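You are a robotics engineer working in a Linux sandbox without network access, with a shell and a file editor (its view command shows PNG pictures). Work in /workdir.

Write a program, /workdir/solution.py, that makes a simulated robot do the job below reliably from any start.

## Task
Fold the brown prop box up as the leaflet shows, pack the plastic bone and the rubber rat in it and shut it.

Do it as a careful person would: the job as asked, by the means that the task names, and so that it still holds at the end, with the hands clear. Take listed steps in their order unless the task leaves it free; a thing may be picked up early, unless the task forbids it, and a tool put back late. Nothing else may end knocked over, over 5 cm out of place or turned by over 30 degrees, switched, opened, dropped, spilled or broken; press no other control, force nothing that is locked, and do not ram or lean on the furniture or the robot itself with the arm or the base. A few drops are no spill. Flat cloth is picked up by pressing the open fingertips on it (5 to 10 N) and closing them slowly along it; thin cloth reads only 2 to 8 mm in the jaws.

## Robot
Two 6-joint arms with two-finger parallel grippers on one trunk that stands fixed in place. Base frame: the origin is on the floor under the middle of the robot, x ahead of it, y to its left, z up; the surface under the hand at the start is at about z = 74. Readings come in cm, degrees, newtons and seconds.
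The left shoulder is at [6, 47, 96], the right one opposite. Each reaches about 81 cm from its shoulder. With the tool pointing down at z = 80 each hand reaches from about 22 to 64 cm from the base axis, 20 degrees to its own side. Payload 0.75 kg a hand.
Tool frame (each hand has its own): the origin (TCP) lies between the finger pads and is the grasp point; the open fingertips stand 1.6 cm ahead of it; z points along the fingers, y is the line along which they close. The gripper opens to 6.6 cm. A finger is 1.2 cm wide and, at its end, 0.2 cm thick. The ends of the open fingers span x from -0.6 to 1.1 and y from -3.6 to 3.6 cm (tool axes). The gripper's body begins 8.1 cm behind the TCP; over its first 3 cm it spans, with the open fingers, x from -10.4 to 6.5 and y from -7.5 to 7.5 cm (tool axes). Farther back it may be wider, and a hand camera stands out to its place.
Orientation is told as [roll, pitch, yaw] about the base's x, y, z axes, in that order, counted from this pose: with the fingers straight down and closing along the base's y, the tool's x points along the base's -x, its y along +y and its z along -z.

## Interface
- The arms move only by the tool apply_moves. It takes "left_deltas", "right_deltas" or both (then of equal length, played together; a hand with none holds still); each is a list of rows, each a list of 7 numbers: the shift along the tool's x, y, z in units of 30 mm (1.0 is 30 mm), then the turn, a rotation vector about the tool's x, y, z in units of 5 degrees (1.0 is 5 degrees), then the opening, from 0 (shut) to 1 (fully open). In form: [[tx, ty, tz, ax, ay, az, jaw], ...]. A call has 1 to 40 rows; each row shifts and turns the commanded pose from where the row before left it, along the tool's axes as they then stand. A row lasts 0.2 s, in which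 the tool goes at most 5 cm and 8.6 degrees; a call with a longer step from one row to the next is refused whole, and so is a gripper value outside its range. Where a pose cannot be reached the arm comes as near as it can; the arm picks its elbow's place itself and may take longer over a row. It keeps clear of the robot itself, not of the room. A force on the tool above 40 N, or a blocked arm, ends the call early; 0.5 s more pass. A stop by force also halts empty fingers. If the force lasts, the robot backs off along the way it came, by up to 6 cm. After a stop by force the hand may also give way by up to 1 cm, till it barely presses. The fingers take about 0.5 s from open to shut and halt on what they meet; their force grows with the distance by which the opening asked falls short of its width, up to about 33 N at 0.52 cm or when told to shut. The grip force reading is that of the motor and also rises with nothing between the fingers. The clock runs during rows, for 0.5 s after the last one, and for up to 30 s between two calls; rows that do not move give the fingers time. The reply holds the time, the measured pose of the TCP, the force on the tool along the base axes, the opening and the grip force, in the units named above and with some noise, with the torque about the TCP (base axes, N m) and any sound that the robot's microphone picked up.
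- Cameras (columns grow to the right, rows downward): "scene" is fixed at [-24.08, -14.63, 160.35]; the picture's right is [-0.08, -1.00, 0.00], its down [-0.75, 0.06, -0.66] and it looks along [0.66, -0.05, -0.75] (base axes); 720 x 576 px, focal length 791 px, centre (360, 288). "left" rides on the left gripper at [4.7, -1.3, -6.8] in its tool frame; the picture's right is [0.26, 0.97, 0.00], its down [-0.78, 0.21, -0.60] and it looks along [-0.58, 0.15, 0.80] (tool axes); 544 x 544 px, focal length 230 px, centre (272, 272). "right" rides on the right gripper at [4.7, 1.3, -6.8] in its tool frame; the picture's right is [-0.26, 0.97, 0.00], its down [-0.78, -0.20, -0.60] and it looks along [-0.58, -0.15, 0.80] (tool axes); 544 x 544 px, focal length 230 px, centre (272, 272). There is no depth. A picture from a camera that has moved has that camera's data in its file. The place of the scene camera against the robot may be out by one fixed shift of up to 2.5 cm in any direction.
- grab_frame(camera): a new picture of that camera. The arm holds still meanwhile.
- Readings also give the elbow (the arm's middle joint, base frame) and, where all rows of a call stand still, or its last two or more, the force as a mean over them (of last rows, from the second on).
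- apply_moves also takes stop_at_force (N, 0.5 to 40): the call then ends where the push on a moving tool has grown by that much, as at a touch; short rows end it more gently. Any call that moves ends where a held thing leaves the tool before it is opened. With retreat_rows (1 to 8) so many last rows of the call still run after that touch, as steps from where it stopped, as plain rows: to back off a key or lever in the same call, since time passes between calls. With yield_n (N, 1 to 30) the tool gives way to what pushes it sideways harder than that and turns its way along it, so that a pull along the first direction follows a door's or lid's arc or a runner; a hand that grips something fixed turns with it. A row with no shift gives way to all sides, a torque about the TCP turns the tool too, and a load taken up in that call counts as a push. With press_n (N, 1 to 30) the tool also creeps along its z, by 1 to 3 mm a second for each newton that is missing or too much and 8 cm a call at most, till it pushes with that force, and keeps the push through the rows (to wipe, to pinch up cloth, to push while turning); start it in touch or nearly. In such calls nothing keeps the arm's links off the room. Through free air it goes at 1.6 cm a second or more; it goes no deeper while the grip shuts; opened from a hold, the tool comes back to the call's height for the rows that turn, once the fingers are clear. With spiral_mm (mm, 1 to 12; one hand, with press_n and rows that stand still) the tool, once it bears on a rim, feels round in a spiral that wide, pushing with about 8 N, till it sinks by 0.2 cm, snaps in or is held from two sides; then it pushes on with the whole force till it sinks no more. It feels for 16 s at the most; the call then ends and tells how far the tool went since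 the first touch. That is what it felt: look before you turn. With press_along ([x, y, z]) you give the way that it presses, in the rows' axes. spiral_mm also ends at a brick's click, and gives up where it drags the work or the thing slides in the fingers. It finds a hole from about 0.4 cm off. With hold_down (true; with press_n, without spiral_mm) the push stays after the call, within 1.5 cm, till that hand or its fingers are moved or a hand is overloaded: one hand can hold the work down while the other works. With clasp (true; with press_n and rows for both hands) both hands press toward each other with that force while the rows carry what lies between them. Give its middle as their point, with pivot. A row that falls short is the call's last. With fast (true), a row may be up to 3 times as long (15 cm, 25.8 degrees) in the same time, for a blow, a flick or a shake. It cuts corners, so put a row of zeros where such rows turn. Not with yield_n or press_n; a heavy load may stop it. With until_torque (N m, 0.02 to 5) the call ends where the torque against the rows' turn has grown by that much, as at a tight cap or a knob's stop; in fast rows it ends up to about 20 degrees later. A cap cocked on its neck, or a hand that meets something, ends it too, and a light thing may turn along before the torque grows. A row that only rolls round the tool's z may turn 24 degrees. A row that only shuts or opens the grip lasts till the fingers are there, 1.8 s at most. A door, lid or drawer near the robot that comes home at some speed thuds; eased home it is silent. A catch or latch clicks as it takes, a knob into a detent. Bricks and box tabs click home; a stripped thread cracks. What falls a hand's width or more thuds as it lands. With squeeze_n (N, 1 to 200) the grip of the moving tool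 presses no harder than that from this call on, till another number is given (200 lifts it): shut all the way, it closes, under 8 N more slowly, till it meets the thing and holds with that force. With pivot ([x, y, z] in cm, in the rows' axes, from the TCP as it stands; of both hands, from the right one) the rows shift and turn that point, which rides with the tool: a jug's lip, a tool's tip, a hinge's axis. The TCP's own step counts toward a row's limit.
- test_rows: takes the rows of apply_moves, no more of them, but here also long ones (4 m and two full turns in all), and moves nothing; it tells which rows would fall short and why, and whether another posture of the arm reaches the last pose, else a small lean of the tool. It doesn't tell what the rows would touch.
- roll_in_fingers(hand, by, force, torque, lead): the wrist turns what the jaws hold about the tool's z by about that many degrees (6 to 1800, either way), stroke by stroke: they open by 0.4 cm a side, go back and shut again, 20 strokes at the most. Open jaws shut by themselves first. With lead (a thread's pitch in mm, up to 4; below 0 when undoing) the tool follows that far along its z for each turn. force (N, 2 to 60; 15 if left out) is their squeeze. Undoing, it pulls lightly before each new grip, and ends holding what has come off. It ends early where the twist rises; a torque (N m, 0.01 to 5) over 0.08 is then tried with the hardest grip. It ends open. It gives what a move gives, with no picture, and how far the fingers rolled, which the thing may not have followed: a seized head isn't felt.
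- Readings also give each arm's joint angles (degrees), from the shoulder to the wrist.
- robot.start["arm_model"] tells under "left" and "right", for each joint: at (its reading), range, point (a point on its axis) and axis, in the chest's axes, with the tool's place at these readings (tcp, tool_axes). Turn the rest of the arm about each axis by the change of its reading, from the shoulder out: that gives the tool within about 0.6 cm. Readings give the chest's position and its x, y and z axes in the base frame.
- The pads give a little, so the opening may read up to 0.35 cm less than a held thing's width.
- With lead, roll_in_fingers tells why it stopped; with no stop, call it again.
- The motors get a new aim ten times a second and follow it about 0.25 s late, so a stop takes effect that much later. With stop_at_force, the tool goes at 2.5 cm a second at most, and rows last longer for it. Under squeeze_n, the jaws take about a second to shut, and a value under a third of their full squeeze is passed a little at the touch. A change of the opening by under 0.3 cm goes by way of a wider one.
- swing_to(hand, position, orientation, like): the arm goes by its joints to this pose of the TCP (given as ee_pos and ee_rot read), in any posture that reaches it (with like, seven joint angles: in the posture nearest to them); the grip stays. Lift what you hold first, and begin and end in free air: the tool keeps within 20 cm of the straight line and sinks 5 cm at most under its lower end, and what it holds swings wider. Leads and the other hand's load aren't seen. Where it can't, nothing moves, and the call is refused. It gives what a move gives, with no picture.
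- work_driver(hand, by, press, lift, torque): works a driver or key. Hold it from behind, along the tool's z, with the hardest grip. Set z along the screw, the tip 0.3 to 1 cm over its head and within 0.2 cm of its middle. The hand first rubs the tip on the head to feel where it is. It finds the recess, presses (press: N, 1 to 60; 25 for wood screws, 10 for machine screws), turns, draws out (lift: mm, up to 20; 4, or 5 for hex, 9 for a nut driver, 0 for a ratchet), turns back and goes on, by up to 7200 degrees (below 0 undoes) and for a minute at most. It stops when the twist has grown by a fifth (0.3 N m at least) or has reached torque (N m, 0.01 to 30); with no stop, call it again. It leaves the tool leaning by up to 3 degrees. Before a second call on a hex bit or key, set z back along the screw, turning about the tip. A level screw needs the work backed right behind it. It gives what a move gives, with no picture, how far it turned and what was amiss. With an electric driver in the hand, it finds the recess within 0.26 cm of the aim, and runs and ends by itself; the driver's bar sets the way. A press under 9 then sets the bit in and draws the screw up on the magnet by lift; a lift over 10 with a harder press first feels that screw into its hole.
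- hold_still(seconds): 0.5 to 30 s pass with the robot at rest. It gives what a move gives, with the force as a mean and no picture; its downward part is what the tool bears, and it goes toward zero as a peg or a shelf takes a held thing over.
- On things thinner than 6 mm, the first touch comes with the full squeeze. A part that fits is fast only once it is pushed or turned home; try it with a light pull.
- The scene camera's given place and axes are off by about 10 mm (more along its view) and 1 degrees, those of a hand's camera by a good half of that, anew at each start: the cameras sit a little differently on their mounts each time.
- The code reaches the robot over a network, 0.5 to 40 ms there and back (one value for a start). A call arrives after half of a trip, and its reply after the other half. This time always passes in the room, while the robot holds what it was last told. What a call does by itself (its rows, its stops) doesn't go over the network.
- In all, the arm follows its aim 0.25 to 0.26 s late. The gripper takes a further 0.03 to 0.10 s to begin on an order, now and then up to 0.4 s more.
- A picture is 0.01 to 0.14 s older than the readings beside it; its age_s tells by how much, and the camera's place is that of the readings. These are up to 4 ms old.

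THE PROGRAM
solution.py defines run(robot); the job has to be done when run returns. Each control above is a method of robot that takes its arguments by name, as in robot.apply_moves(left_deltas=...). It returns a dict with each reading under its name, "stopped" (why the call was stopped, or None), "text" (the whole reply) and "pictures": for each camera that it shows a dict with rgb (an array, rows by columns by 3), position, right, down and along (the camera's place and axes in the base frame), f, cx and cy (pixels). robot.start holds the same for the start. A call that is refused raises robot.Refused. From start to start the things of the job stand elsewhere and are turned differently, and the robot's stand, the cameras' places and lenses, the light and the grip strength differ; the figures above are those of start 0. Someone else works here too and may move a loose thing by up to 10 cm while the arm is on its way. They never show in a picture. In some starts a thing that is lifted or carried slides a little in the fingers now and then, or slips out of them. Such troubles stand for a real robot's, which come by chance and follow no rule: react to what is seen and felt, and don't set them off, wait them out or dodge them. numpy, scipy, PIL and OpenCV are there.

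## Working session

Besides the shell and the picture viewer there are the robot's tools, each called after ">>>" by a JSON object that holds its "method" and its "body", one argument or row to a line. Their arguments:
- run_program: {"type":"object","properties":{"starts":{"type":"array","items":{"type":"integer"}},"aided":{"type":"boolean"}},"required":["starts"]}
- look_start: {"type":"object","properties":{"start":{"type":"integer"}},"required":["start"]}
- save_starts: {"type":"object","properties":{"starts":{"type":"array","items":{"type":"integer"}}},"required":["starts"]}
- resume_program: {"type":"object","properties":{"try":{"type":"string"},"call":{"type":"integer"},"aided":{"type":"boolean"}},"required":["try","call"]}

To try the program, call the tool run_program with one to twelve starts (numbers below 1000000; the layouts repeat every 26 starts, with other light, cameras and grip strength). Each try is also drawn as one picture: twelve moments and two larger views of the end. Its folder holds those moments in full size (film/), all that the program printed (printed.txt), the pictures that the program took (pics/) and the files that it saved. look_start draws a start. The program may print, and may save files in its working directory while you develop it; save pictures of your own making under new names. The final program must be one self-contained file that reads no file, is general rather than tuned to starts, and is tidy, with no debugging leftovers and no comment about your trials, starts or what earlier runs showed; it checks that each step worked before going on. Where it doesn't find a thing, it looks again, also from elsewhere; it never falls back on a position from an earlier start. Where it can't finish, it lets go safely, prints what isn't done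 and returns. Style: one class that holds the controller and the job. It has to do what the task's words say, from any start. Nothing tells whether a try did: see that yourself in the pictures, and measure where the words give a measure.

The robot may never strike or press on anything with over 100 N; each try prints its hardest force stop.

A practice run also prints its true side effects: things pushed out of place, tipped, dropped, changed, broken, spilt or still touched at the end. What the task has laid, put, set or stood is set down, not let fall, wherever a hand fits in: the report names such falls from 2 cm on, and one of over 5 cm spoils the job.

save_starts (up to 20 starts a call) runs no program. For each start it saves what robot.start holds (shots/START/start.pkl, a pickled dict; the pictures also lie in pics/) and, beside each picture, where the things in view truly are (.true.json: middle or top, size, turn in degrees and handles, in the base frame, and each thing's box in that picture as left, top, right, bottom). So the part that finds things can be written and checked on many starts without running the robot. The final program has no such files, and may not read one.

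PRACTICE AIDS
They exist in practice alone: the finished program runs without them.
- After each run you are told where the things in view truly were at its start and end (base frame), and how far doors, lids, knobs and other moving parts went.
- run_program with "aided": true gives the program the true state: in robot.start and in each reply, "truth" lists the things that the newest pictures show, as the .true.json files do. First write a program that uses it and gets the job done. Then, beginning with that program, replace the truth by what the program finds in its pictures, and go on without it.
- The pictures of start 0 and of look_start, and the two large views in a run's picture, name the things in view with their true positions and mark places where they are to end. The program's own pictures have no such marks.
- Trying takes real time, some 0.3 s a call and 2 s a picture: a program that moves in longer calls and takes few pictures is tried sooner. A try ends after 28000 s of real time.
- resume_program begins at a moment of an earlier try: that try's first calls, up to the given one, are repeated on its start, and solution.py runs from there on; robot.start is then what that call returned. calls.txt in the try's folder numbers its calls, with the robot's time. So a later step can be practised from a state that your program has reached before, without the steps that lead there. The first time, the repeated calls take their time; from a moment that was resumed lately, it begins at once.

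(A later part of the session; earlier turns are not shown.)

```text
truly, at the start (base frame, cm): brown prop box middle [45.7, -9.1, 74.1], turned 172.0 degrees; plastic bone middle [41.8, 19.8, 75.2], turned -161.0 degrees; brown prop box inside top [45.7, -9.3, 74.3], turned 172.0 degrees; rubber rat middle [60.6, 15.4, 75.3], turned 10.0 degrees; brown prop box right back ear middle [33.7, -18.7, 74.1], turned to 0.0 degrees (shut 90.0, open 0.0); brown prop box back wall middle [44.2, -20.1, 74.1], turned to -0.0 degrees (shut 90.0, open 0.0); brown prop box right side middle [35.2, -7.7, 74.1], turned to 0.0 degrees (shut 90.0, open 0.0); brown prop box right lid wing middle [33.2, -29.7, 74.1], turned to 0.0 degrees (shut 90.0, open 0.0); brown prop box lid middle [42.8, -30.6, 74.1], turned to 0.0 degrees (shut 90.0, open 0.0); brown prop box inner wall middle [47.9, 7.4, 74.1], turned to 0.0 degrees (shut 90.0, open 0.0); brown prop box right front ear middle [36.7, 3.5, 74.1], turned to -0.0 degrees (shut 90.0, open 0.0); brown prop box left back ear middle [54.7, -21.5, 74.1], turned to 0.0 degrees (shut 90.0, open 0.0); brown prop box wall top middle [47.5, 4.7, 74.1], turned to -0.0 degrees (shut 90.0, open 0.0); brown prop box left lid wing middle [52.3, -32.2, 74.1], turned to 0.0 degrees (shut 90.0, open 0.0); brown prop box left side middle [56.2, -10.5, 74.1], turned to 0.0 degrees (shut 90.0, open 0.0); brown prop box front wall middle [47.2, 1.9, 74.1], turned to -0.0 degrees (shut 90.0, open 0.0)
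truly, at the end (base frame, cm): brown prop box middle [43.4, -13.5, 74.1], turned -174.0 degrees; plastic bone middle [40.5, -15.2, 75.5], turned 86.0 degrees; brown prop box inside top [43.4, -13.7, 74.3], turned -174.0 degrees; rubber rat middle [46.5, -15.4, 75.4], turned 83.0 degrees; brown prop box right back ear middle [38.8, -22.4, 76.6], turned to 89.4 degrees (shut 90.0, open 0.0); brown prop box back wall middle [44.2, -22.3, 76.6], turned to 87.6 degrees (shut 90.0, open 0.0); brown prop box right lid wing middle [36.0, -14.7, 76.8], turned to 98.5 degrees (shut 90.0, open 0.0); brown prop box right side middle [35.2, -14.3, 76.6], turned to 89.8 degrees (shut 90.0, open 0.0); brown prop box left back ear middle [49.5, -21.3, 76.6], turned to 89.4 degrees (shut 90.0, open 0.0); brown prop box lid middle [43.4, -14.2, 78.7], turned to 94.7 degrees (shut 90.0, open 0.0); brown prop box wall top middle [42.5, -5.2, 79.0], turned to 94.3 degrees (shut 90.0, open 0.0)
truly, parts that move: brown prop box right back ear turns from 90 (shut) to 0 (open) degrees: 0 at the start, -17.8 to 147.2 on the way, 89.4 at the end; brown prop box back wall turns from 90 (shut) to 0 (open) degrees: -0 at the start, -0.5 to 90.5 on the way, 87.6 at the end; brown prop box right side turns from 90 (shut) to 0 (open) degrees: 0 at the start, 0 to 144.1 on the way, 89.8 at the end; brown prop box right lid wing turns from 90 (shut) to 0 (open) degrees: 0 at the start, 0 to 167.3 on the way, 98.5 at the end; brown prop box lid turns from 90 (shut) to 0 (open) degrees: 0 at the start, -1.4 to 94.7 on the way, 94.7 at the end; brown prop box inner wall turns from 90 (shut) to 0 (open) degrees: 0 at the start, 0 to 109.6 on the way, 84.8 at the end; brown prop box right front ear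 turns from 90 (shut) to 0 (open) degrees: -0 at the start, -17.5 to 141.3 on the way, 89.6 at the end; brown prop box left back ear turns from 90 (shut) to 0 (open) degrees: 0 at the start, -14.2 to 141.1 on the way, 89.4 at the end
0 s: finding the things
29 s: measuring the right hand
67 s: raising the right side
191 s: raising the left side
322 s: turning the left front ear in
376 s: turning the right front ear in
428 s: turning the left back ear in
482 s: turning the right back ear in
534 s: creasing the top of the front wall
630 s: locking the front wall
775 s: raising the left lid wing
884 s: raising the right lid wing
1061 s: creasing the lid flap
1141 s: raising the back wall
1178 s: packing the rubber rat
1272 s: packing the plastic bone
1304 s: shutting the lid

start 126: the program ran to its end; ended at 1430 s after 566 calls; force stops 13, the hardest at 47 N; side effects: none; picture: runs/083_start126/film.png
truly, at the start (base frame, cm): brown prop box middle [36.4, -10.3, 74.1], turned 166.0 degrees; plastic bone middle [29.1, 18.3, 75.2], turned -31.0 degrees; brown prop box inside top [36.4, -10.5, 74.3], turned 166.0 degrees; rubber rat middle [47.4, 17.1, 75.3], turned 17.0 degrees; brown prop box right side middle [26.1, -7.6, 74.1], turned to 0.0 degrees (shut 90.0, open 0.0); brown prop box back wall middle [33.6, -21.1, 74.1], turned to -0.0 degrees (shut 90.0, open 0.0); brown prop box front wall middle [39.2, 0.5, 74.1], turned to -0.0 degrees (shut 90.0, open 0.0); brown prop box left side middle [46.7, -13.0, 74.1], turned to 0.0 degrees (shut 90.0, open 0.0); brown prop box right back ear middle [23.4, -18.4, 74.1], turned to 0.0 degrees (shut 90.0, open 0.0); brown prop box inner wall middle [40.6, 5.8, 74.1], turned to 0.0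 degrees (shut 90.0, open 0.0); brown prop box right front ear middle [29.0, 3.2, 74.1], turned to -0.0 degrees (shut 90.0, open 0.0); brown prop box wall top middle [39.9, 3.2, 74.1], turned to -0.0 degrees (shut 90.0, open 0.0); brown prop box left back ear middle [43.9, -23.7, 74.1], turned to 0.0 degrees (shut 90.0, open 0.0); brown prop box left front ear middle [49.5, -2.1, 74.1], turned to -0.0 degrees (shut 90.0, open 0.0); brown prop box lid middle [31.0, -31.3, 74.1], turned to 0.0 degrees (shut 90.0, open 0.0); brown prop box right lid wing middle [21.6, -29.3, 74.1], turned to 0.0 degrees (shut 90.0, open 0.0)
truly, at the end (base frame, cm): brown prop box middle [43.0, -12.8, 74.2], turned -174.0 degrees; plastic bone middle [46.4, -13.8, 75.5], turned -73.0 degrees; brown prop box inside top [43.0, -12.9, 74.3], turned -174.0 degrees; rubber rat middle [41.3, -13.7, 75.6], turned -76.0 degrees; brown prop box right back ear middle [38.5, -21.6, 76.6], turned to 89.4 degrees (shut 90.0, open 0.0); brown prop box back wall middle [43.9, -21.5, 76.6], turned to 87.6 degrees (shut 90.0, open 0.0); brown prop box right lid wing middle [35.7, -14.0, 76.8], turned to 99.5 degrees (shut 90.0, open 0.0); brown prop box left back ear middle [49.3, -20.5, 76.6], turned to 89.4 degrees (shut 90.0, open 0.0); brown prop box right side middle [34.9, -13.6, 76.6], turned to 89.8 degrees (shut 90.0, open 0.0); brown prop box lid middle [43.1, -13.5, 78.7], turned to 94.7 degrees (shut 90.0, open 0.0); brown prop box wall top middle [42.1, -4.4, 79.0], turned to 94.9 degrees (shut 90.0, open 0.0); brown prop box front wall middle [42.1, -4.1, 76.6], turned to 89.4 degrees (shut 90.0, open 0.0)
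truly, parts that move: brown prop box right side turns from 90 (shut) to 0 (open) degrees: 0 at the start, 0 to 143.4 on the way, 89.8 at the end; brown prop box back wall turns from 90 (shut) to 0 (open) degrees: -0 at the start, -0.3 to 90.5 on the way, 87.6 at the end; brown prop box front wall turns from 90 (shut) to 0 (open) degrees: -0 at the start, -0.1 to 91.1 on the way, 89.4 at the end; brown prop box left side turns from 90 (shut) to 0 (open) degrees: 0 at the start, 0 to 139.3 on the way, 89.8 at the end; brown prop box right back ear turns from 90 (shut) to 0 (open) degrees: 0 at the start, -16.2 to 147.4 on the way, 89.4 at the end; brown prop box inner wall turns from 90 (shut) to 0 (open) degrees: 0 at the start, -1.3 to 108.6 on the way, 84.2 at the end; brown prop box right front ear turns from 90 (shut) to 0 (open) degrees: -0 at the start, -15.8 to 143.7 on the way, 89.6 at the end; brown prop box wall top turns from 90 (shut) to 0 (open) degrees: -0 at the start, -0.1 to 111.5 on the way, 94.9 at the end
0 s: finding the things
30 s: measuring the right hand
63 s: raising the right side
218 s: raising the left side
350 s: turning the left front ear in
403 s: turning the right front ear in
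476 s: turning the left back ear in
530 s: turning the right back ear in
584 s: creasing the top of the front wall
679 s: locking the front wall
850 s: raising the left lid wing
988 s: raising the right lid wing
1138 s: creasing the lid flap
1220 s: raising the back wall
1262 s: packing the rubber rat
1291 s: packing the plastic bone
1321 s: shutting the lid

start 127: the program ran to its end; ended at 1411 s after 561 calls; force stops 13, the hardest at 43 N; side effects: none; picture: runs/083_start127/film.png
truly, at the start (base frame, cm): brown prop box middle [48.2, -10.2, 74.1], turned 178.0 degrees; plastic bone middle [47.1, 19.0, 75.2], turned -141.0 degrees; brown prop box inside top [48.2, -10.4, 74.3], turned 178.0 degrees; rubber rat middle [69.1, 20.7, 75.3], turned 20.0 degrees; brown prop box right side middle [37.6, -9.8, 74.1], turned to 0.0 degrees (shut 90.0, open 0.0); brown prop box right front ear middle [38.1, 1.5, 74.1], turned to -0.0 degrees (shut 90.0, open 0.0); brown prop box right back ear middle [37.1, -20.8, 74.1], turned to 0.0 degrees (shut 90.0, open 0.0); brown prop box front wall middle [48.6, 0.9, 74.1], turned to -0.0 degrees (shut 90.0, open 0.0); brown prop box back wall middle [47.7, -21.3, 74.1], turned to -0.0 degrees (shut 90.0, open 0.0); brown prop box right lid wing middle [37.6, -31.8, 74.1], turned to 0.0 degrees (shut 90.0, open 0.0); brown prop box wall top middle [48.8, 3.7, 74.1], turned to -0.0 degrees (shut 90.0, open 0.0); brown prop box inner wall middle [48.9, 6.4, 74.1], turned to 0.0 degrees (shut 90.0, open 0.0)
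truly, at the end (base frame, cm): brown prop box middle [43.5, -13.5, 74.1], turned -174.0 degrees; plastic bone middle [41.3, -15.1, 75.5], turned 96.0 degrees; brown prop box inside top [43.5, -13.7, 74.3], turned -174.0 degrees; rubber rat middle [46.0, -15.7, 75.6], turned 103.0 degrees; brown prop box right back ear middle [39.0, -22.4, 76.6], turned to 89.4 degrees (shut 90.0, open 0.0); brown prop box back wall middle [44.5, -22.2, 76.6], turned to 87.6 degrees (shut 90.0, open 0.0); brown prop box right lid wing middle [36.2, -14.8, 76.8], turned to 99.2 degrees (shut 90.0, open 0.0); brown prop box right side middle [35.4, -14.4, 76.6], turned to 89.8 degrees (shut 90.0, open 0.0); brown prop box left back ear middle [49.8, -21.2, 76.6], turned to 89.4 degrees (shut 90.0, open 0.0); brown prop box lid middle [43.5, -14.2, 78.7], turned to 94.7 degrees (shut 90.0, open 0.0); brown prop box wall top middle [42.5, -5.2, 79.0], turned to 94.9 degrees (shut 90.0, open 0.0)
truly, parts that move: brown prop box right side turns from 90 (shut) to 0 (open) degrees: 0 at the start, 0 to 146.1 on the way, 89.8 at the end; brown prop box right front ear turns from 90 (shut) to 0 (open) degrees: -0 at the start, -22.6 to 144.6 on the way, 89.6 at the end; brown prop box right back ear turns from 90 (shut) to 0 (open) degrees: 0 at the start, -23 to 145.6 on the way, 89.4 at the end; brown prop box front wall turns from 90 (shut) to 0 (open) degrees: -0 at the start, -0.2 to 90.1 on the way, 89.4 at the end; brown prop box back wall turns from 90 (shut) to 0 (open) degrees: -0 at the start, -0.4 to 90.5 on the way, 87.6 at the end; brown prop box right lid wing turns from 90 (shut) to 0 (open) degrees: 0 at the start, 0 to 168.4 on the way, 99.2 at the end; brown prop box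 wall top turns from 90 (shut) to 0 (open) degrees: -0 at the start, -0.1 to 109.2 on the way, 94.9 at the end; brown prop box inner wall turns from 90 (shut) to 0 (open) degrees: 0 at the start, 0 to 105.1 on the way, 84.3 at the end
0 s: finding the things
32 s: measuring the right hand
70 s: raising the right side
224 s: raising the left side
342 s: turning the left front ear in
409 s: turning the right front ear in
462 s: turning the left back ear in
535 s: turning the right back ear in
592 s: creasing the top of the front wall
685 s: locking the front wall
830 s: raising the left lid wing
918 s: raising the right lid wing
1075 s: creasing the lid flap
1181 s: raising the back wall
1221 s: packing the rubber rat
1282 s: packing the plastic bone
1310 s: shutting the lid

start 128: the program ran to its end; ended at 508 s after 208 calls; force stops 0; side effects: none; picture: runs/083_start128/film.png
truly, at the start (base frame, cm): brown prop box middle [33.5, -13.2, 74.1], turned 142.0 degrees; plastic bone middle [38.3, 9.8, 75.2], turned 43.0 degrees; brown prop box inside top [33.4, -13.3, 74.3], turned 142.0 degrees; rubber rat middle [54.1, -20.9, 75.3], turned 28.0 degrees; brown prop box left back ear middle [35.1, -28.4, 74.1], turned to 0.0 degrees (shut 90.0, open 0.0); leaflet middle [54.6, -46.2, 87.3], turned -134.0 degrees; brown prop box left side middle [41.9, -19.7, 74.1], turned to 0.0 degrees (shut 90.0, open 0.0); brown prop box left lid wing middle [27.6, -36.5, 74.1], turned to 0.0 degrees (shut 90.0, open 0.0); brown prop box back wall middle [26.7, -22.0, 74.1], turned to -0.0 degrees (shut 90.0, open 0.0); brown prop box left front ear middle [48.8, -10.8, 74.1], turned to -0.0 degrees (shut 90.0, open 0.0); brown prop box lid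 middle [20.2, -30.4, 74.1], turned to 0.0 degrees (shut 90.0, open 0.0); brown prop box right front ear middle [32.0, 2.2, 74.1], turned to -0.0 degrees (shut 90.0, open 0.0); brown prop box front wall middle [40.4, -4.4, 74.1], turned to -0.0 degrees (shut 90.0, open 0.0); brown prop box right side middle [25.1, -6.7, 74.1], turned to 0.0 degrees (shut 90.0, open 0.0); brown prop box wall top middle [42.1, -2.2, 74.1], turned to -0.0 degrees (shut 90.0, open 0.0); brown prop box inner wall middle [43.7, 0.0, 74.1], turned to 0.0 degrees (shut 90.0, open 0.0)
truly, at the end (base frame, cm): brown prop box middle [53.0, -35.8, 76.2], turned 140.0 degrees; plastic bone middle [44.4, 9.5, 75.2], turned -32.0 degrees; brown prop box inside top [52.9, -35.9, 76.3], turned 140.0 degrees; rubber rat middle [50.3, -22.0, 75.3], turned 72.0 degrees; brown prop box right back ear middle [39.2, -38.8, 76.9], turned to -2.8 degrees (shut 90.0, open 0.0); brown prop box right lid wing middle [31.7, -46.8, 74.4], turned to 1.0 degrees (shut 90.0, open 0.0); brown prop box lid middle [39.2, -52.6, 75.8], turned to 0.7 degrees (shut 90.0, open 0.0); brown prop box lid flap middle [32.8, -60.4, 75.8], turned to 0.4 degrees (shut 90.0, open 0.0); brown prop box back wall middle [46.0, -44.4, 75.8], turned to 1.4 degrees (shut 90.0, open 0.0); brown prop box left lid wing middle [46.4, -58.9, 77.2], turned to 0.2 degrees (shut 90.0, open 0.0); brown prop box right side middle [46.3, -30.3, 77.4], turned to 84.5 degrees (shut 90.0, open 0.0); brown prop box left back ear middle [54.1, -51.0, 77.4], turned to 1.2 degrees (shut 90.0, open 0.0); brown prop box left side middle [61.1, -42.5, 77.7], turned to 0.9 degrees (shut 90.0, open 0.0); leaflet middle [65.3, -53.5, 87.3], turned -128.0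 degrees; brown prop box right front ear middle [52.5, -21.1, 77.5], turned to -20.2 degrees (shut 90.0, open 0.0)
truly, parts that move: brown prop box left back ear turns from 90 (shut) to 0 (open) degrees: 0 at the start, 0 to 1.3 on the way, 1.2 at the end; brown prop box left side turns from 90 (shut) to 0 (open) degrees: 0 at the start, -0.1 to 0.9 on the way, 0.9 at the end; brown prop box left lid wing turns from 90 (shut) to 0 (open) degrees: 0 at the start, 0 to 0.2 on the way, 0.2 at the end; brown prop box back wall turns from 90 (shut) to 0 (open) degrees: -0 at the start, -0.1 to 3 on the way, 1.4 at the end; brown prop box left front ear turns from 90 (shut) to 0 (open) degrees: -0 at the start, -0 to 2.3 on the way, 1.3 at the end; brown prop box lid turns from 90 (shut) to 0 (open) degrees: 0 at the start, -0.1 to 2.7 on the way, 0.7 at the end; brown prop box right front ear turns from 90 (shut) to 0 (open) degrees: -0 at the start, -42.3 to 1.8 on the way, -20.2 at the end; brown prop box front wall turns from 90 (shut) to 0 (open) degrees: -0 at the start, -2.7 to 0.4 on the way, -1.5 at the end
0 s: finding the things
29 s: measuring the right hand
66 s: raising the right side
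328 s: raising the left side
Setback in raising the left side: the box cannot be made out
Setback in raising the left side: the box cannot be made out
Setback in raising the left side: the box cannot be made out
Not done: raising the left side; turning the left front ear in; turning the right front ear in; turning the left back ear in; turning the right back ear in; creasing the top of the front wall; locking the front wall; raising the left lid wing; raising the right lid wing; creasing the lid flap; raising the back wall; packing the rubber rat; packing the plastic bone; shutting the lid

start 129: the program ran to its end; ended at 1606 s after 641 calls; force stops 13, the hardest at 44 N; side effects: none; picture: runs/083_start129/film.png
truly, at the start (base frame, cm): brown prop box middle [44.2, -6.5, 74.1], turned 179.0 degrees; plastic bone middle [34.6, 13.5, 75.2], turned -138.0 degrees; brown prop box inside top [44.2, -6.6, 74.3], turned 179.0 degrees; rubber rat middle [63.7, 10.3, 75.3], turned -69.0 degrees; brown prop box right back ear middle [33.4, -17.3, 74.1], turned to 0.0 degrees (shut 90.0, open 0.0); brown prop box back wall middle [44.0, -17.6, 74.1], turned to -0.0 degrees (shut 90.0, open 0.0); brown prop box right side middle [33.6, -6.2, 74.1], turned to 0.0 degrees (shut 90.0, open 0.0); brown prop box right lid wing middle [34.1, -28.3, 74.1], turned to 0.0 degrees (shut 90.0, open 0.0); brown prop box lid middle [43.7, -28.2, 74.1], turned to 0.0 degrees (shut 90.0, open 0.0); brown prop box left back ear middle [54.6, -17.8, 74.1], turned to 0.0 degrees (shut 90.0, open 0.0); brown prop box left side middle [54.8, -6.7, 74.1], turned to 0.0 degrees (shut 90.0, open 0.0); brown prop box right front ear middle [33.9, 5.0, 74.1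], turned to -0.0 degrees (shut 90.0, open 0.0); brown prop box left lid wing middle [53.3, -28.7, 74.1], turned to 0.0 degrees (shut 90.0, open 0.0); brown prop box front wall middle [44.5, 4.7, 74.1], turned to -0.0 degrees (shut 90.0, open 0.0); brown prop box inner wall middle [44.6, 10.2, 74.1], turned to 0.0 degrees (shut 90.0, open 0.0); brown prop box wall top middle [44.6, 7.4, 74.1], turned to -0.0 degrees (shut 90.0, open 0.0)
truly, at the end (base frame, cm): brown prop box middle [45.7, -16.3, 74.1], turned -174.0 degrees; plastic bone middle [43.4, -17.8, 75.5], turned 95.0 degrees; brown prop box inside top [45.7, -16.5, 74.3], turned -174.0 degrees; rubber rat middle [49.2, -16.2, 75.6], turned -69.0 degrees; brown prop box right back ear middle [41.2, -25.2, 76.6], turned to 89.4 degrees (shut 90.0, open 0.0); brown prop box back wall middle [46.6, -25.1, 76.6], turned to 87.6 degrees (shut 90.0, open 0.0); brown prop box right lid wing middle [38.4, -17.5, 76.8], turned to 98.6 degrees (shut 90.0, open 0.0); brown prop box right side middle [37.6, -17.1, 76.6], turned to 89.8 degrees (shut 90.0, open 0.0); brown prop box lid middle [45.8, -17.0, 78.7], turned to 94.7 degrees (shut 90.0, open 0.0); brown prop box left back ear middle [51.9, -24.1, 76.6], turned to 89.4 degrees (shut 90.0, open 0.0)
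truly, parts that move: brown prop box right back ear turns from 90 (shut) to 0 (open) degrees: 0 at the start, -10 to 146.8 on the way, 89.4 at the end; brown prop box back wall turns from 90 (shut) to 0 (open) degrees: -0 at the start, -0.4 to 90.5 on the way, 87.6 at the end; brown prop box right side turns from 90 (shut) to 0 (open) degrees: 0 at the start, 0 to 140.9 on the way, 89.8 at the end; brown prop box right lid wing turns from 90 (shut) to 0 (open) degrees: 0 at the start, 0 to 167.5 on the way, 98.6 at the end; brown prop box lid turns from 90 (shut) to 0 (open) degrees: 0 at the start, -1 to 94.7 on the way, 94.7 at the end; brown prop box left back ear turns from 90 (shut) to 0 (open) degrees: 0 at the start, -7.6 to 143.5 on the way, 89.4 at the end; brown prop box left side turns from 90 (shut) to 0 (open) degrees: 0 at the start, 0 to 139.4 on the way, 89.8 at the end; brown prop box right front ear turns from 90 (shut) to 0 (open) degrees: -0 at the start, -9.8 to 144.4 on the way, 89.6 at the end
0 s: finding the things
29 s: measuring the right hand
66 s: raising the right side
217 s: raising the left side
366 s: turning the left front ear in
419 s: turning the right front ear in
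500 s: turning the left back ear in
577 s: turning the right back ear in
654 s: creasing the top of the front wall
764 s: locking the front wall
933 s: raising the left lid wing
1102 s: raising the right lid wing
1257 s: creasing the lid flap
1348 s: raising the back wall
1390 s: packing the rubber rat
1446 s: packing the plastic bone
1498 s: shutting the lid

start 130: the program ran to its end; ended at 1718 s after 673 calls; force stops 8, the hardest at 50 N; side effects: none; picture: runs/083_start130/film.png
truly, at the start (base frame, cm): brown prop box middle [36.4, -23.6, 74.1], turned 136.0 degrees; plastic bone middle [29.9, 1.7, 75.2], turned 1.0 degrees; brown prop box inside top [36.3, -23.8, 74.3], turned 136.0 degrees; rubber rat middle [51.1, -3.4, 75.3], turned 125.0 degrees; leaflet middle [61.3, -42.4, 87.3], turned -144.0 degrees; brown prop box left back ear middle [36.4, -39.0, 74.1], turned to 0.0 degrees (shut 90.0, open 0.0); brown prop box left side middle [44.1, -31.0, 74.1], turned to 0.0 degrees (shut 90.0, open 0.0); brown prop box right front ear middle [36.7, -8.2, 74.1], turned to -0.0 degrees (shut 90.0, open 0.0); brown prop box back wall middle [28.7, -31.6, 74.1], turned to -0.0 degrees (shut 90.0, open 0.0); brown prop box left lid wing middle [28.0, -46.2, 74.1], turned to 0.0 degrees (shut 90.0, open 0.0); brown prop box left front ear middle [51.9, -22.9, 74.1], turned to -0.0 degrees (shut 90.0, open 0.0); brown prop box inner wall middle [48.0, -11.7, 74.1], turned to 0.0 degrees (shut 90.0, open 0.0); brown prop box lid middle [21.3, -39.3, 74.1], turned to 0.0 degrees (shut 90.0, open 0.0); brown prop box wall top middle [46.1, -13.7, 74.1], turned to -0.0 degrees (shut 90.0, open 0.0); brown prop box right side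 middle [28.8, -16.3, 74.1], turned to 0.0 degrees (shut 90.0, open 0.0); brown prop box front wall middle [44.2, -15.7, 74.1], turned to -0.0 degrees (shut 90.0, open 0.0)
truly, at the end (base frame, cm): brown prop box middle [42.0, 14.3, 74.1], turned 139.0 degrees; plastic bone middle [33.5, -15.3, 75.2], turned 89.0 degrees; brown prop box inside top [41.9, 14.2, 74.3], turned 139.0 degrees; rubber rat middle [38.5, -16.8, 75.0], turned 86.0 degrees; brown prop box right lid wing middle [23.1, 4.0, 81.2], turned to 99.4 degrees (shut 90.0, open 0.0); brown prop box right side middle [35.9, 19.7, 76.6], turned to 89.1 degrees (shut 90.0, open 0.0); brown prop box right back ear middle [32.2, 11.4, 76.6], turned to 82.0 degrees (shut 90.0, open 0.0); brown prop box wall top middle [47.6, 20.6, 79.1], turned to 89.6 degrees (shut 90.0, open 0.0); brown prop box lid middle [28.4, -1.2, 79.4], turned to -1.6 degrees (shut 90.0, open 0.0); brown prop box back wall middle [34.8, 6.1, 75.2], turned to 24.5 degrees (shut 90.0, open 0.0); brown prop box lid flap middle [23.5, -6.8, 84.5], turned to 68.7 degrees (shut 90.0, open 0.0); brown prop box inner wall middle [47.3, 20.3, 76.6], turned to 89.6 degrees (shut 90.0, open 0.0); brown prop box front wall middle [47.8, 20.8, 76.6], turned to 89.4 degrees (shut 90.0, open 0.0); brown prop box left back ear middle [40.5, 4.3, 76.6], turned to 84.5 degrees (shut 90.0, open 0.0); leaflet middle [61.4, -42.4, 87.3], turned -144.0 degrees; brown prop box left lid wing middle [34.4, -5.9, 81.2], turned to 93.0 degrees (shut 90.0, open 0.0)
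truly, parts that move: brown prop box left back ear turns from 90 (shut) to 0 (open) degrees: 0 at the start, -8.2 to 143.9 on the way, 84.5 at the end; brown prop box left side turns from 90 (shut) to 0 (open) degrees: 0 at the start, 0 to 140 on the way, 89.2 at the end; brown prop box right front ear turns from 90 (shut) to 0 (open) degrees: -0 at the start, -13.8 to 144.7 on the way, 89.6 at the end; brown prop box back wall turns from 90 (shut) to 0 (open) degrees: -0 at the start, -1 to 72.8 on the way, 24.5 at the end; brown prop box left lid wing turns from 90 (shut) to 0 (open) degrees: 0 at the start, 0 to 160.9 on the way, 93 at the end; brown prop box left front ear turns from 90 (shut) to 0 (open) degrees: -0 at the start, -7.9 to 138.1 on the way, 89.6 at the end; brown prop box inner wall turns from 90 (shut) to 0 (open) degrees: 0 at the start, 0 to 109.5 on the way, 89.6 at the end; brown prop box lid turns from 90 (shut) to 0 (open) degrees: 0 at the start, -1.6 to 11.3 on the way, -1.6 at the end
0 s: finding the things
29 s: measuring the right hand
76 s: raising the right side
254 s: raising the left side
427 s: turning the left front ear in
485 s: turning the right front ear in
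540 s: turning the left back ear in
612 s: turning the right back ear in
682 s: creasing the top of the front wall
851 s: locking the front wall
994 s: raising the left lid wing
1080 s: raising the right lid wing
1249 s: creasing the lid flap
1325 s: raising the back wall
1410 s: packing the rubber rat
1442 s: packing the plastic bone
1474 s: shutting the lid
Setback in shutting the lid: the box cannot be made out
Setback in shutting the lid: the box cannot be made out
1639 s: shutting the lid
Setback in shutting the lid: the box cannot be made out
Not done: shutting the lid

start 131: the program ran to its end; ended at 1313 s after 512 calls; force stops 6, the hardest at 41 N; side effects: none; picture: runs/083_start131/film.png
truly, at the start (base frame, cm): brown prop box middle [38.3, -3.8, 74.1], turned 178.0 degrees; plastic bone middle [53.4, 24.5, 75.2], turned -149.0 degrees; brown prop box inside top [38.3, -4.0, 74.3], turned 178.0 degrees; rubber rat middle [65.6, 14.7, 75.3], turned 86.0 degrees; brown prop box back wall middle [38.0, -14.9, 74.1], turned to -0.0 degrees (shut 90.0, open 0.0); brown prop box right back ear middle [27.4, -14.6, 74.1], turned to 0.0 degrees (shut 90.0, open 0.0); brown prop box right side middle [27.7, -3.5, 74.1], turned to 0.0 degrees (shut 90.0, open 0.0); brown prop box inner wall middle [38.7, 12.9, 74.1], turned to 0.0 degrees (shut 90.0, open 0.0); brown prop box lid middle [37.7, -25.5, 74.1], turned to 0.0 degrees (shut 90.0, open 0.0); brown prop box right lid wing middle [28.1, -25.6, 74.1], turned to 0.0 degrees (shut 90.0, open 0.0); brown prop box left back ear middle [48.6, -15.1, 74.1], turned to 0.0 degrees (shut 90.0, open 0.0); brown prop box wall top middle [38.6, 10.1, 74.1], turned to -0.0 degrees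 (shut 90.0, open 0.0); brown prop box left side middle [48.9, -4.1, 74.1], turned to 0.0 degrees (shut 90.0, open 0.0); brown prop box front wall middle [38.6, 7.3, 74.1], turned to -0.0 degrees (shut 90.0, open 0.0); brown prop box left lid wing middle [47.3, -26.1, 74.1], turned to 0.0 degrees (shut 90.0, open 0.0); brown prop box left front ear middle [49.2, 7.2, 74.1], turned to -0.0 degrees (shut 90.0, open 0.0)
truly, at the end (base frame, cm): brown prop box middle [41.1, -7.2, 74.1], turned -169.0 degrees; plastic bone middle [38.6, -8.8, 75.5], turned 101.0 degrees; brown prop box inside top [41.1, -7.4, 74.3], turned -169.0 degrees; rubber rat middle [44.6, -9.0, 75.6], turned 85.0 degrees; brown prop box wall top middle [39.4, 1.0, 79.0], turned to 93.8 degrees (shut 90.0, open 0.0); brown prop box front wall middle [39.3, 1.3, 76.6], turned to 89.4 degrees (shut 90.0, open 0.0); brown prop box right back ear middle [37.4, -16.5, 76.6], turned to 89.4 degrees (shut 90.0, open 0.0); brown prop box inner wall middle [39.5, 0.6, 76.6], turned to 85.4 degrees (shut 90.0, open 0.0); brown prop box lid flap middle [39.6, 0.2, 76.4], turned to 85.0 degrees (shut 90.0, open 0.0); brown prop box back wall middle [42.8, -15.8, 76.6], turned to 87.6 degrees (shut 90.0, open 0.0); brown prop box right side middle [33.0, -8.8, 76.6], turned to 89.7 degrees (shut 90.0, open 0.0); brown prop box right lid wing middle [33.9, -9.1, 76.8], turned to 99.5 degrees (shut 90.0, open 0.0)
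truly, parts that move: brown prop box back wall turns from 90 (shut) to 0 (open) degrees: -0 at the start, -0.5 to 90.5 on the way, 87.6 at the end; brown prop box right back ear turns from 90 (shut) to 0 (open) degrees: 0 at the start, -13.9 to 149.1 on the way, 89.4 at the end; brown prop box right side turns from 90 (shut) to 0 (open) degrees: 0 at the start, 0 to 142.7 on the way, 89.7 at the end; brown prop box inner wall turns from 90 (shut) to 0 (open) degrees: 0 at the start, 0 to 106.9 on the way, 85.4 at the end; brown prop box lid turns from 90 (shut) to 0 (open) degrees: 0 at the start, -1.5 to 94.7 on the way, 94.7 at the end; brown prop box right lid wing turns from 90 (shut) to 0 (open) degrees: 0 at the start, 0 to 169.1 on the way, 99.5 at the end; brown prop box left back ear turns from 90 (shut) to 0 (open) degrees: 0 at the start, -5.7 to 141.3 on the way, 89.4 at the end; brown prop box wall top turns from 90 (shut) to 0 (open) degrees: -0 at the start, -0.1 to 107.4 on the way, 93.8 at the end
0 s: finding the things
29 s: measuring the right hand
65 s: raising the right side
185 s: raising the left side
309 s: turning the left front ear in
381 s: turning the right front ear in
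435 s: turning the left back ear in
489 s: turning the right back ear in
545 s: creasing the top of the front wall
638 s: locking the front wall
791 s: raising the left lid wing
923 s: raising the right lid wing
1051 s: creasing the lid flap
1112 s: raising the back wall
1150 s: packing the rubber rat
1201 s: packing the plastic bone
1229 s: shutting the lid
```

View /workdir/runs/083_start128/film.png

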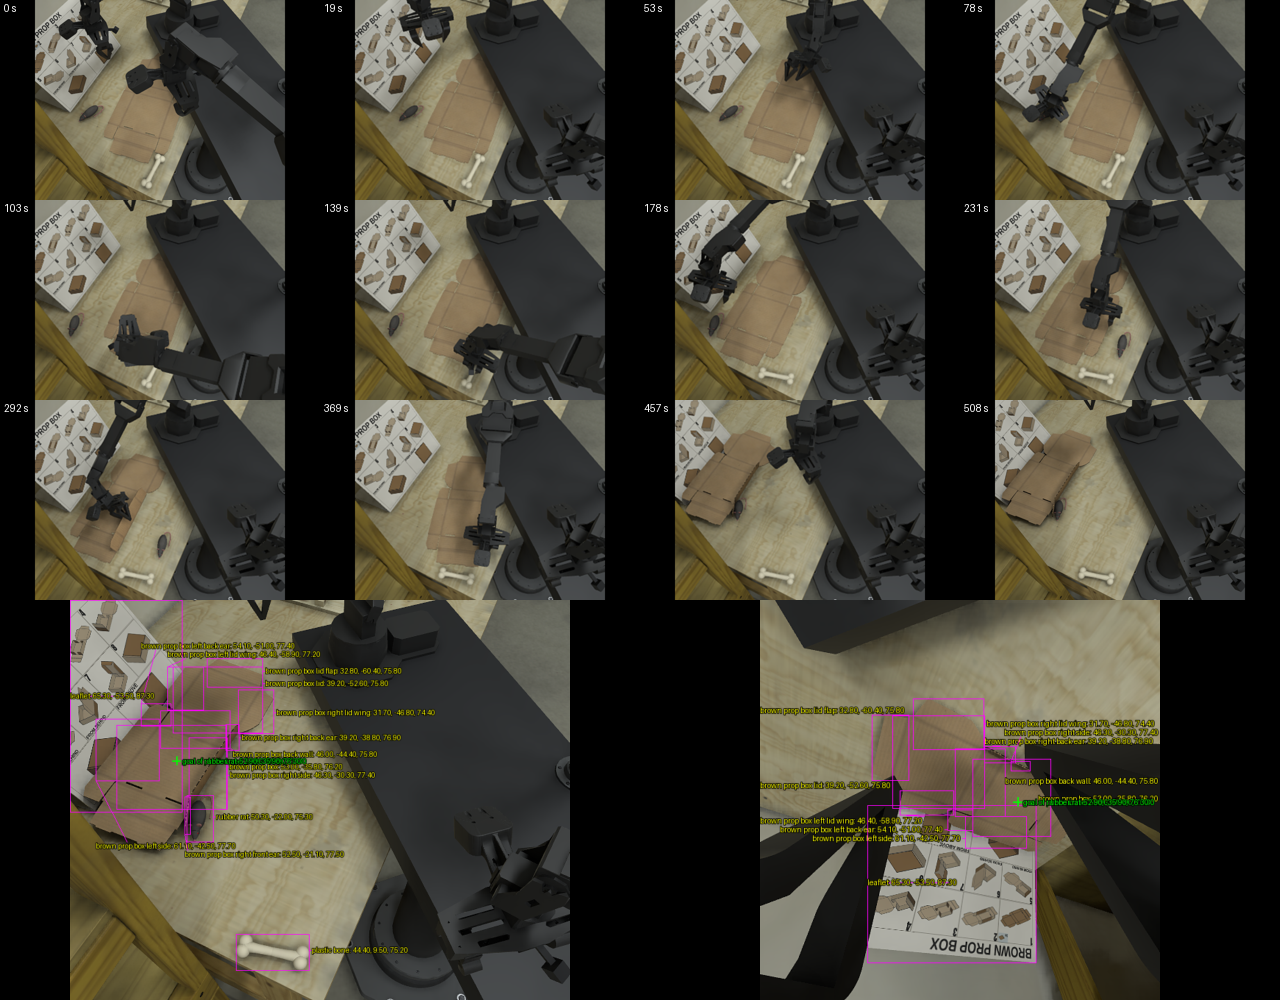

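View /workdir/runs/083_start130/film.png

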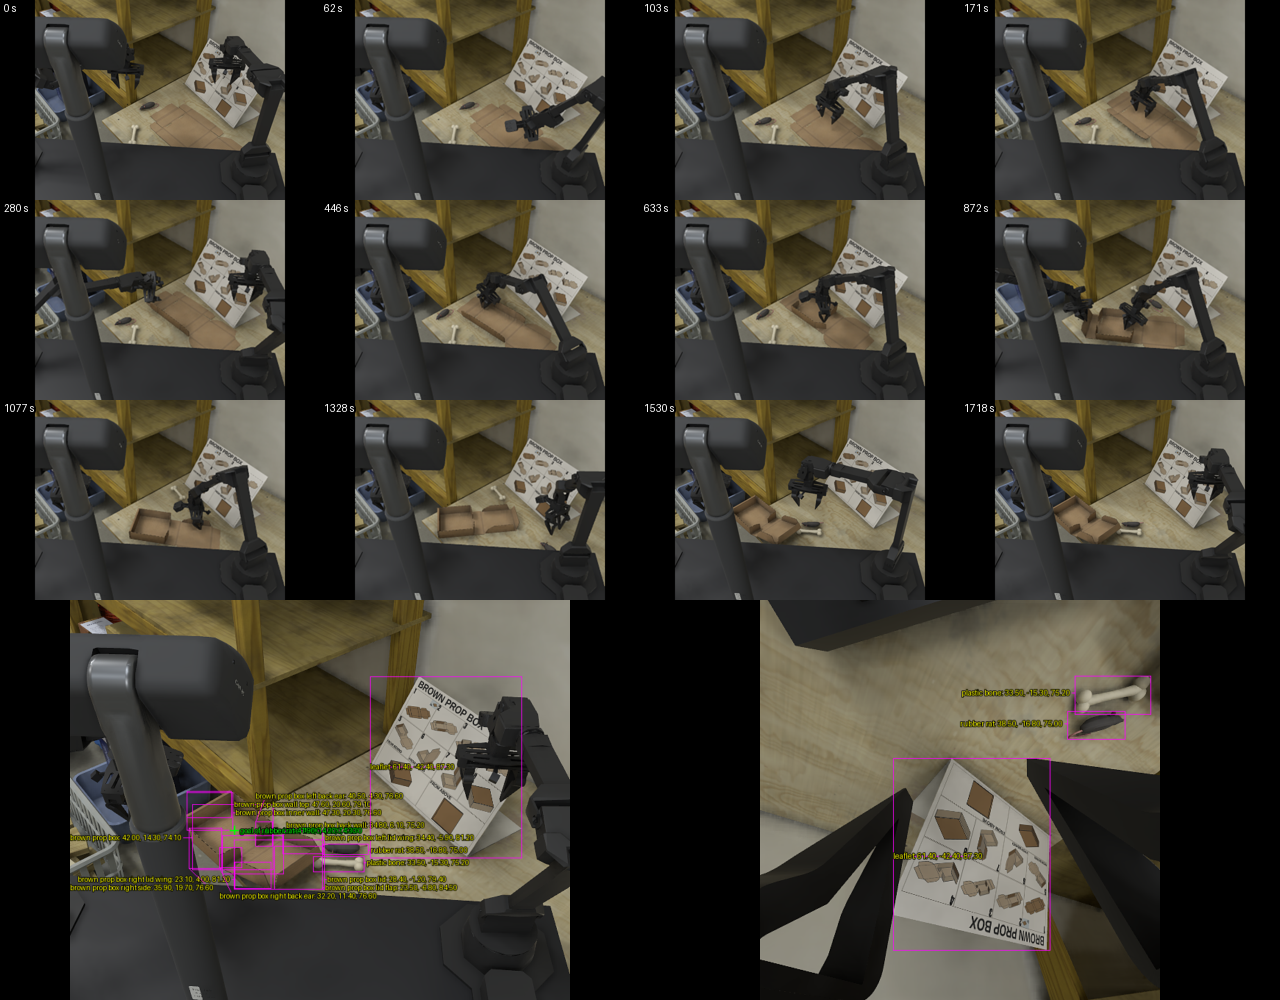

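```bash
cd /workdir; sed -n 1,90p fin/g_plan.py; grep -n "def drag" -A42 fin/g_plan.py; grep -n "def arrange" -A26 fin/g_plan.py; awk '$0~/^ *(5[3-9][0-9]|60[0-9]|61[0-9])\b/' runs/083_start130/calls.txt | cut -c1-110 | head -5; ls runs/083_start130/pics | tail -70 | grep png | tr '\n' ' '; ls runs/083_start128/pics | grep png | tail -32 | tr '\n' ' '; for d in runs/0[5-8]*; do r=${d%_*}; echo $r; done | sort | uniq -c | awk '$1<=3' | tail -8
```

```text
    # ------------------------------------------------------------ looking about

    def role_margins(self, role, poses, obstacles=None):
        """The margin of each of a role's options (columns) with its work at each of some poses (rows)."""
        origin, frame = box_frame(poses)
        tcp, tool = origin[:, None] + role.tcps @ np.swapaxes(frame, 1, 2), frame[:, None] @ role.tools
        margin, q = self.arm_margin(role.hand, tcp, tool, role.ways[0].jaw, role.reach)
        if obstacles:
            centres, radii = hand_balls(tcp, tool, role.ways[0].jaw)
            room = (obstacles.query(centres, distance_upper_bound=7)[0] - radii).min(-1)
            margin = np.min([margin, 1 + np.minimum(2 * room, 3 * room), 3 * (joint_margin(q) - 5.5)], 0)
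        wrapped = np.maximum.reduceat(q[..., 5], role.starts, 1) - np.minimum.reduceat(q[..., 5], role.starts, 1) > 215
        return np.minimum.reduceat(margin, role.starts, 1) - 9 * wrapped

    def in_the_clear(self, hand, ways):
        """Those of some poses in the box frame that the hand can take in free air, with their margins."""
        goals = [way.carried(*self.frame()) for way in ways]
        return self.air_margin(hand, [(goal.tcp, goal.R) for goal in goals], OPEN) - 1.5

    def first_in_reach(self, hand, ways):
        for way in ways:
            if self.solve(hand, way) is not None:
                return way
        raise Stuck(f'the {hand} hand cannot get a view of its work')

    def overviews(self, hand, target, heights):
        """Poses from which a hand's camera sees a point of the box frame well, with the joint angles for them."""
        tools = [aim(lean(*down), vec(*polar(yaw), 0)) for down in [(0, 0), *product(range(0, 360, 60), (20, 38))] for yaw in range(0, 360, 30)]
        ways = [viewing(target, tool, height) for tool in tools if tool[2] @ [-.4, 0, .9] < -.66 for height in heights]
        margins = self.in_the_clear(hand, ways)
        found = [(way, self.solve(hand, way)) for way, margin in zip(ways, margins) if margin > min(1.5, margins.max() - 1)]
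        return [(way, q) for way, q in found if q is not None]

    def study(self, hand, count):
        """Look at the box from very different postures, which shows where the hand truly is against its readings."""
        self.studied.add(hand)
        self.park(HANDS[hand == 'left'])
        targets = ((0, 0), (0, -16)) if hand == 'right' else ((0, 4), (0, 12))
        postures = np.array([q for target in targets for _, q in self.overviews(hand, target, (9, 14))])
        if not len(postures):
            return
        steepness = [forward(hand, q)[1][2] @ [.4, 0, -.9] for q in postures]
        chosen, weight = [postures[np.argmax(steepness)]], vec(1, 1, 1, 1.5, 1.5, .5)
        while len(chosen) < count:
            chosen.append(postures[np.linalg.norm((postures[:, None] - chosen) * weight, axis=-1).min(1).argmax()])
        for q in chosen[:1] + sorted(chosen[1:], key=lambda q: q[5] * (1 if chosen[0][5] < 0 else -1)):
            self.swing(hand, q, OPEN)
            self.look(hand)

    def best_outlook(self, hand, outlooks):
        """Of some poses, and those higher up or nearer the box's middle, the one in the clear that shows the work best."""
        lens, spot, ways = self.lenses[hand], outlooks[0].p * [1, 1, 0], []
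        for way, inward, height in product(outlooks, (0, 4, 8), (0, 3, 6, 10)):
            ways.append(way.shifted(height * UP - inward * unit(spot + [0, 2, 0]), jaw=OPEN))
        margins = self.in_the_clear(hand, ways)

        def cost(way):
            view = replace(lens, axes=lens.axes @ way.R.T, eye=way.tcp + way.R @ lens.eye)
            return shortcoming(view, self.state[STATE['folds']], self.spread('folds'), spot) + .07 * np.linalg.norm(way.p - ways[0].p)

        clear = [way for way, margin in zip(ways, margins) if margin > min(0, margins.max() - .1)]
        return self.first_in_reach(hand, sorted(clear, key=cost) + [ways[i] for i in np.argsort(-margins)[:6]])

    def locate(self, hand, outlooks):
        """Look at the box with the hand turned as it will work; if that fails, from elsewhere."""
        here, near = self.here(hand), outlooks[0]
        if self.fresh == hand and np.linalg.norm(here.p - near.p) < 14 and np.linalg.norm(rotvec(here.R.T @ near.R)) < 25:
            return
        self.travel(hand, self.best_outlook(hand, outlooks))
        if not self.look(hand):
            self.find_box(hand)
            self.travel(hand, self.best_outlook(hand, outlooks))
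            self.look(hand)

    def find_box(self, hand, slack=10):
        for height in (15, 21, 26):
            postures = [q for _, q in self.overviews(hand, (0, -2), (height,))]
            for sign in (1, -1) if postures else ():
                self.swing(hand, min(postures, key=lambda q: abs(q[5] + 60 * sign) + abs(q[3]) + abs(q[4] - 80)), OPEN)
                if self.look(hand, slack=slack):
                    return
                slack = 22
        if not self.look('scene', slack=slack):
            raise Stuck('the box cannot be made out')

    def survey(self):
        """Find the box, the two things and the free part of the table."""
        for hand in ('right', 'left'):
            self.draw_back(hand)
181:    def drag_path(self, goal, pinched):
182-        """Poses from here to a goal; a card that is only pressed on turns only while it slides, so it goes round in circles."""
183-        start = self.state[STATE['box']]
184-        change = goal - start
185-        laps = 0 if pinched else np.ceil(max(0, abs(change[2]) / 1.5 - np.linalg.norm(change[:2]) - 3) / 14)
186-        t = np.linspace(0, 1, 8 + 12 * int(laps))[:, None]
187-        return start + t * change + 2.2 * np.hstack([1 - cos(360 * laps * t), sin(360 * laps * t), 0 * t])
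188-
189-    def plan_drag(self, goal, ways, pinched):
190-        """The best of some holds on the box for taking it to a goal: its worth, the hold, and whether it is a pinch."""
191-        obstacles = cKDTree(raised_card(self.state[STATE['folds']]))
192-        options = [(way, [way, way.raised(7)], -2 * (1 + way.R[2, 2])) for way in ways if clearance(way, obstacles) > .6]
193-        if not options:
194-            return -99, None, pinched
195-        role, path = Role('right', options), self.drag_path(goal, pinched)
196-        origin, frame = box_frame(path)
197-        support = floor_plan(self.table, origin[:, None] + np.array([way.p for way in role.means]) @ np.swapaxes(frame, 1, 2))
198-        worth = np.minimum(self.role_margins(role, path), support - 4 + 99 * pinched).min(0).clip(None, 3) + role.merits
199-        return worth.max() + 2.4 * pinched, role.means[worth.argmax()], pinched
200-
201:    def drag(self, goal):
202-        """Slide the box over the table: by a raised side wall, or else with both open fingertips pressed on it."""
203-        self.park('left')
204-        _, way, pinched = max(self.plan_drag(goal, wall_pinches(self.state[STATE['folds']]), True),
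205-                              self.plan_drag(goal, blank_presses(), False), key=lambda plan: plan[0])
206-        if way is None:
207-            raise Stuck('there is no hold on the box to move it by')
208-        self.locate('right', [way.raised(7)])
209-        self.approach('right', way.raised(6))
210-        if pinched:
211-            self.approach('right', way)
212-            held = way.raised(.15, jaw=0)
213-            self.move('right', replace(held, rows=6), squeeze_n=12, learn=False)
214-        else:
215-            held = replace(way, push=-11 * UP)
216-            self.touch_down('right', held)
217-        self.move('right', *(self.in_box(held.carried(*box_frame(pose))) for pose in self.drag_path(goal, pinched)), step=1.2, smooth=True)
218-        self.state[STATE['box']] = goal
219-        self.move('right', replace(way, rows=4), way.raised(1.3, rows=3), way.raised(7), learn=False)
220-        self.disturbed(*((.8, 2) if pinched else (1.5, 7)))
221-        self.locate('right', [way.raised(7)])
222-
223-    def touch_down(self, hand, way):
224-        """Come down on the card and press as `way` says."""
225-        self.approach(hand, way.raised(1))
226-        self.move(hand, replace(way, push=-3 * UP, rows=3), replace(way, rows=4))
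227-
228-    def lift_off(self, hand, height=10):
229-        way = self.here(hand)
230-        self.move(hand, way.raised(0, rows=4), way.raised(1.3, rows=3), way.raised(height), learn=False)
158:    def arrange(self, name, outlooks):
159-        """Bring the box to where a step can be done, clear the way and have a close look; gives the means for the step."""
160-        step = self.steps[name]
161-        hand = step.roles[0].hand
162-        for attempt in range(6):
163-            route = self.route(name)
164-            if self.clear_way(route):
165-                continue
166-            away = abs(route[name] - self.state[STATE['box']]) @ [1, 1, .25]
167-            if attempt < 5 and away > 3 * (self.step_margin(step, self.state[STATE['box']][None])[0] > -.3):
168-                self.drag(route[name])
169-                continue
170-            if hand not in self.studied:
171-                self.study(hand, 7)
172-            self.park(HANDS[hand == 'left'])
173-            before = self.state[STATE['box']].copy()
174-            self.locate(hand, outlooks(*self.choose(name)))
175-            if abs(self.state[STATE['box']] - before) @ [1, 1, .3] < 1.5:
176-                break
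177-        if self.step_margin(step, self.state[STATE['box']][None])[0] < -2:
178-            raise Stuck(f'there is no room to fold the {name}')
179-        return self.choose(name)
180-
181-    def drag_path(self, goal, pinched):
182-        """Poses from here to a goal; a card that is only pressed on turns only while it slides, so it goes round in circles."""
183-        start = self.state[STATE['box']]
184-        change = goal - start
648_right.png 655_right.png 659_right.png 661_right.png 669_right.png 673_right.png 676_right.png 678_right.png 680_right.png 682_right.png 684_right.png 686_right.png 688_right.png 689_scene.png 692_right.png 694_right.png 696_right.png 698_right.png 700_right.png 702_right.png 703_scene.png 706_right.png 708_right.png 710_right.png 712_right.png 714_right.png 716_right.png 718_right.png 720_right.png 722_right.png 725_right.png 727_right.png 729_right.png 731_right.png 732_scene.png 142_right.png 152_right.png 154_right.png 164_right.png 174_right.png 176_right.png 184_right.png 186_right.png 198_right.png 200_right.png 202_right.png 204_right.png 207_right.png 209_right.png 211_right.png 213_right.png 215_right.png 216_scene.png 219_right.png 221_right.png 223_right.png 226_right.png 228_right.png 230_right.png 231_scene.png 234_right.png 236_right.png 238_right.png 240_right.png 243_right.png 245_right.png 246_scene.png       1 runs/067
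      2 runs/068
      3 runs/069
      1 runs/071
      1 runs/072
      1 runs/073
      1 runs/075
      1 runs/076
```

```bash
cd /workdir; for r in 067 068 069 071 072 073 075 076; do for d in runs/${r}_*; do echo $d $(grep "== " $d/log.txt 2>/dev/null | head -1 | cut -c1-60) ... $(grep "== END" $d/log.txt 2>/dev/null | cut -c1-50); done; done; head -3 runs/083_start130/calls.txt | cut -c1-160; awk '{for(i=1;i<=NF;i++) if($i ~ /^[0-9]+\.[0-9]+$/){t=$i;break}} t>1375 && t<1445' runs/083_start130/calls.txt | cut -c1-130 | head -40; ls runs/083_start130/pics | grep png | tail -52 | head -20 | tr '\n' ' '; grep -n "def update" -A34 fin/f_core.py; grep -n "def look" -A6 fin/f_core.py
```

```text
runs/067_start7 ...
runs/068_start23 ...
runs/068_start7 ...
runs/069_start23 ...
runs/069_start33 ...
runs/069_start7 ...
runs/071_start1 #607 == 16 shutting the lid t=1442 real=0 ... #659 == END t=1485 real=102 False ['rubber rat', '
runs/072_start1 #607 == 16 shutting the lid t=1442 real=0 ... #631 == END t=1475 real=67 False ['rubber rat', 'p
runs/073_start1 #607 == 16 shutting the lid t=1442 real=0 ... #650 == END t=1523 real=142 True ['rubber rat', 'p
runs/075_start29 ...
runs/076_start29 ...
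1 2.0 s apply_moves
2 2.9 s apply_moves
3 4.2 s apply_moves
572 1380.4 s apply_moves
573 1382.1 s apply_moves
574 1384.4 s apply_moves
575 1385.6 s apply_moves
576 1385.6 s grab_frame
577 1387.5 s apply_moves
578 1391.0 s apply_moves
579 1392.7 s apply_moves
580 1394.6 s apply_moves
581 1396.5 s apply_moves
582 1397.8 s apply_moves
583 1401.3 s hold_still
584 1405.5 s apply_moves
585 1409.0 s apply_moves
586 1410.2 s apply_moves
587 1410.2 s grab_frame
588 1418.4 s apply_moves
589 1423.0 s apply_moves
590 1423.0 s grab_frame
591 1425.0 s apply_moves
592 1426.1 s apply_moves
593 1427.6 s apply_moves
594 1431.2 s apply_moves
595 1432.5 s apply_moves
596 1435.8 s apply_moves
597 1435.8 s grab_frame
598 1437.3 s apply_moves
599 1441.0 s apply_moves
600 1441.9 s apply_moves
601 1441.9 s grab_frame
554_right.png 563_right.png 571_right.png 573_right.png 582_right.png 584_right.png 586_right.png 593_right.png 595_right.png 604_right.png 607_right.png 616_right.png 618_right.png 625_right.png 628_right.png 633_right.png 645_right.png 648_right.png 655_right.png 659_right.png 368:    def update(self, shot, slack=5):
369-        """Correct the estimate by a shot.  False if it does not fit even with the box moved and its creases off by `slack`."""
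370-        known, view = shot[0] in self.colours, self.view(shot)
371-        if view is None:
372-            return False
373-        fit = self.interpret(shot, view, self.doubt)
374-        if fit[0] < .82:
375-            worked = MOVED_BY @ (self.state[STATE['folds']] > 15)
376-            moved = self.interpret(shot, view, self.doubt + np.diag(np.r_[np.zeros(66), 5, 5, 10, slack * worked] ** 2))
377-            if moved[0] > max(fit[0] + .1, .78) and moved[1] > fit[1]:
378-                fit = self.interpret(shot, view, self.doubt, guess=moved[4])
379-                fit = moved if fit[0] < moved[0] - .05 else fit
380-        share, hits, state, doubt, _ = fit
381-        if hits < 35 or share < .7:
382-            if not known:
383-                del self.colours[shot[0]]
384-            return False
385-        self.state, self.doubt, self.fresh = state, doubt, shot[0]
386-        return True
387-
388-    def agreement(self, shot):
389-        """How well the estimate explains a shot."""
390-        (axes, eye, _), (origin, frame) = self.camera(*shot), self.frame()
391-        view = self.view(shot)
392-        return likeness(replace(view, axes=axes @ frame, eye=frame.T @ (eye - origin)), self.state[STATE['folds']]) if view else 0
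393-
394-    def look(self, camera, **options):
395-        return self.update(self.shoot(camera), **options)
394:    def look(self, camera, **options):
395-        return self.update(self.shoot(camera), **options)
```

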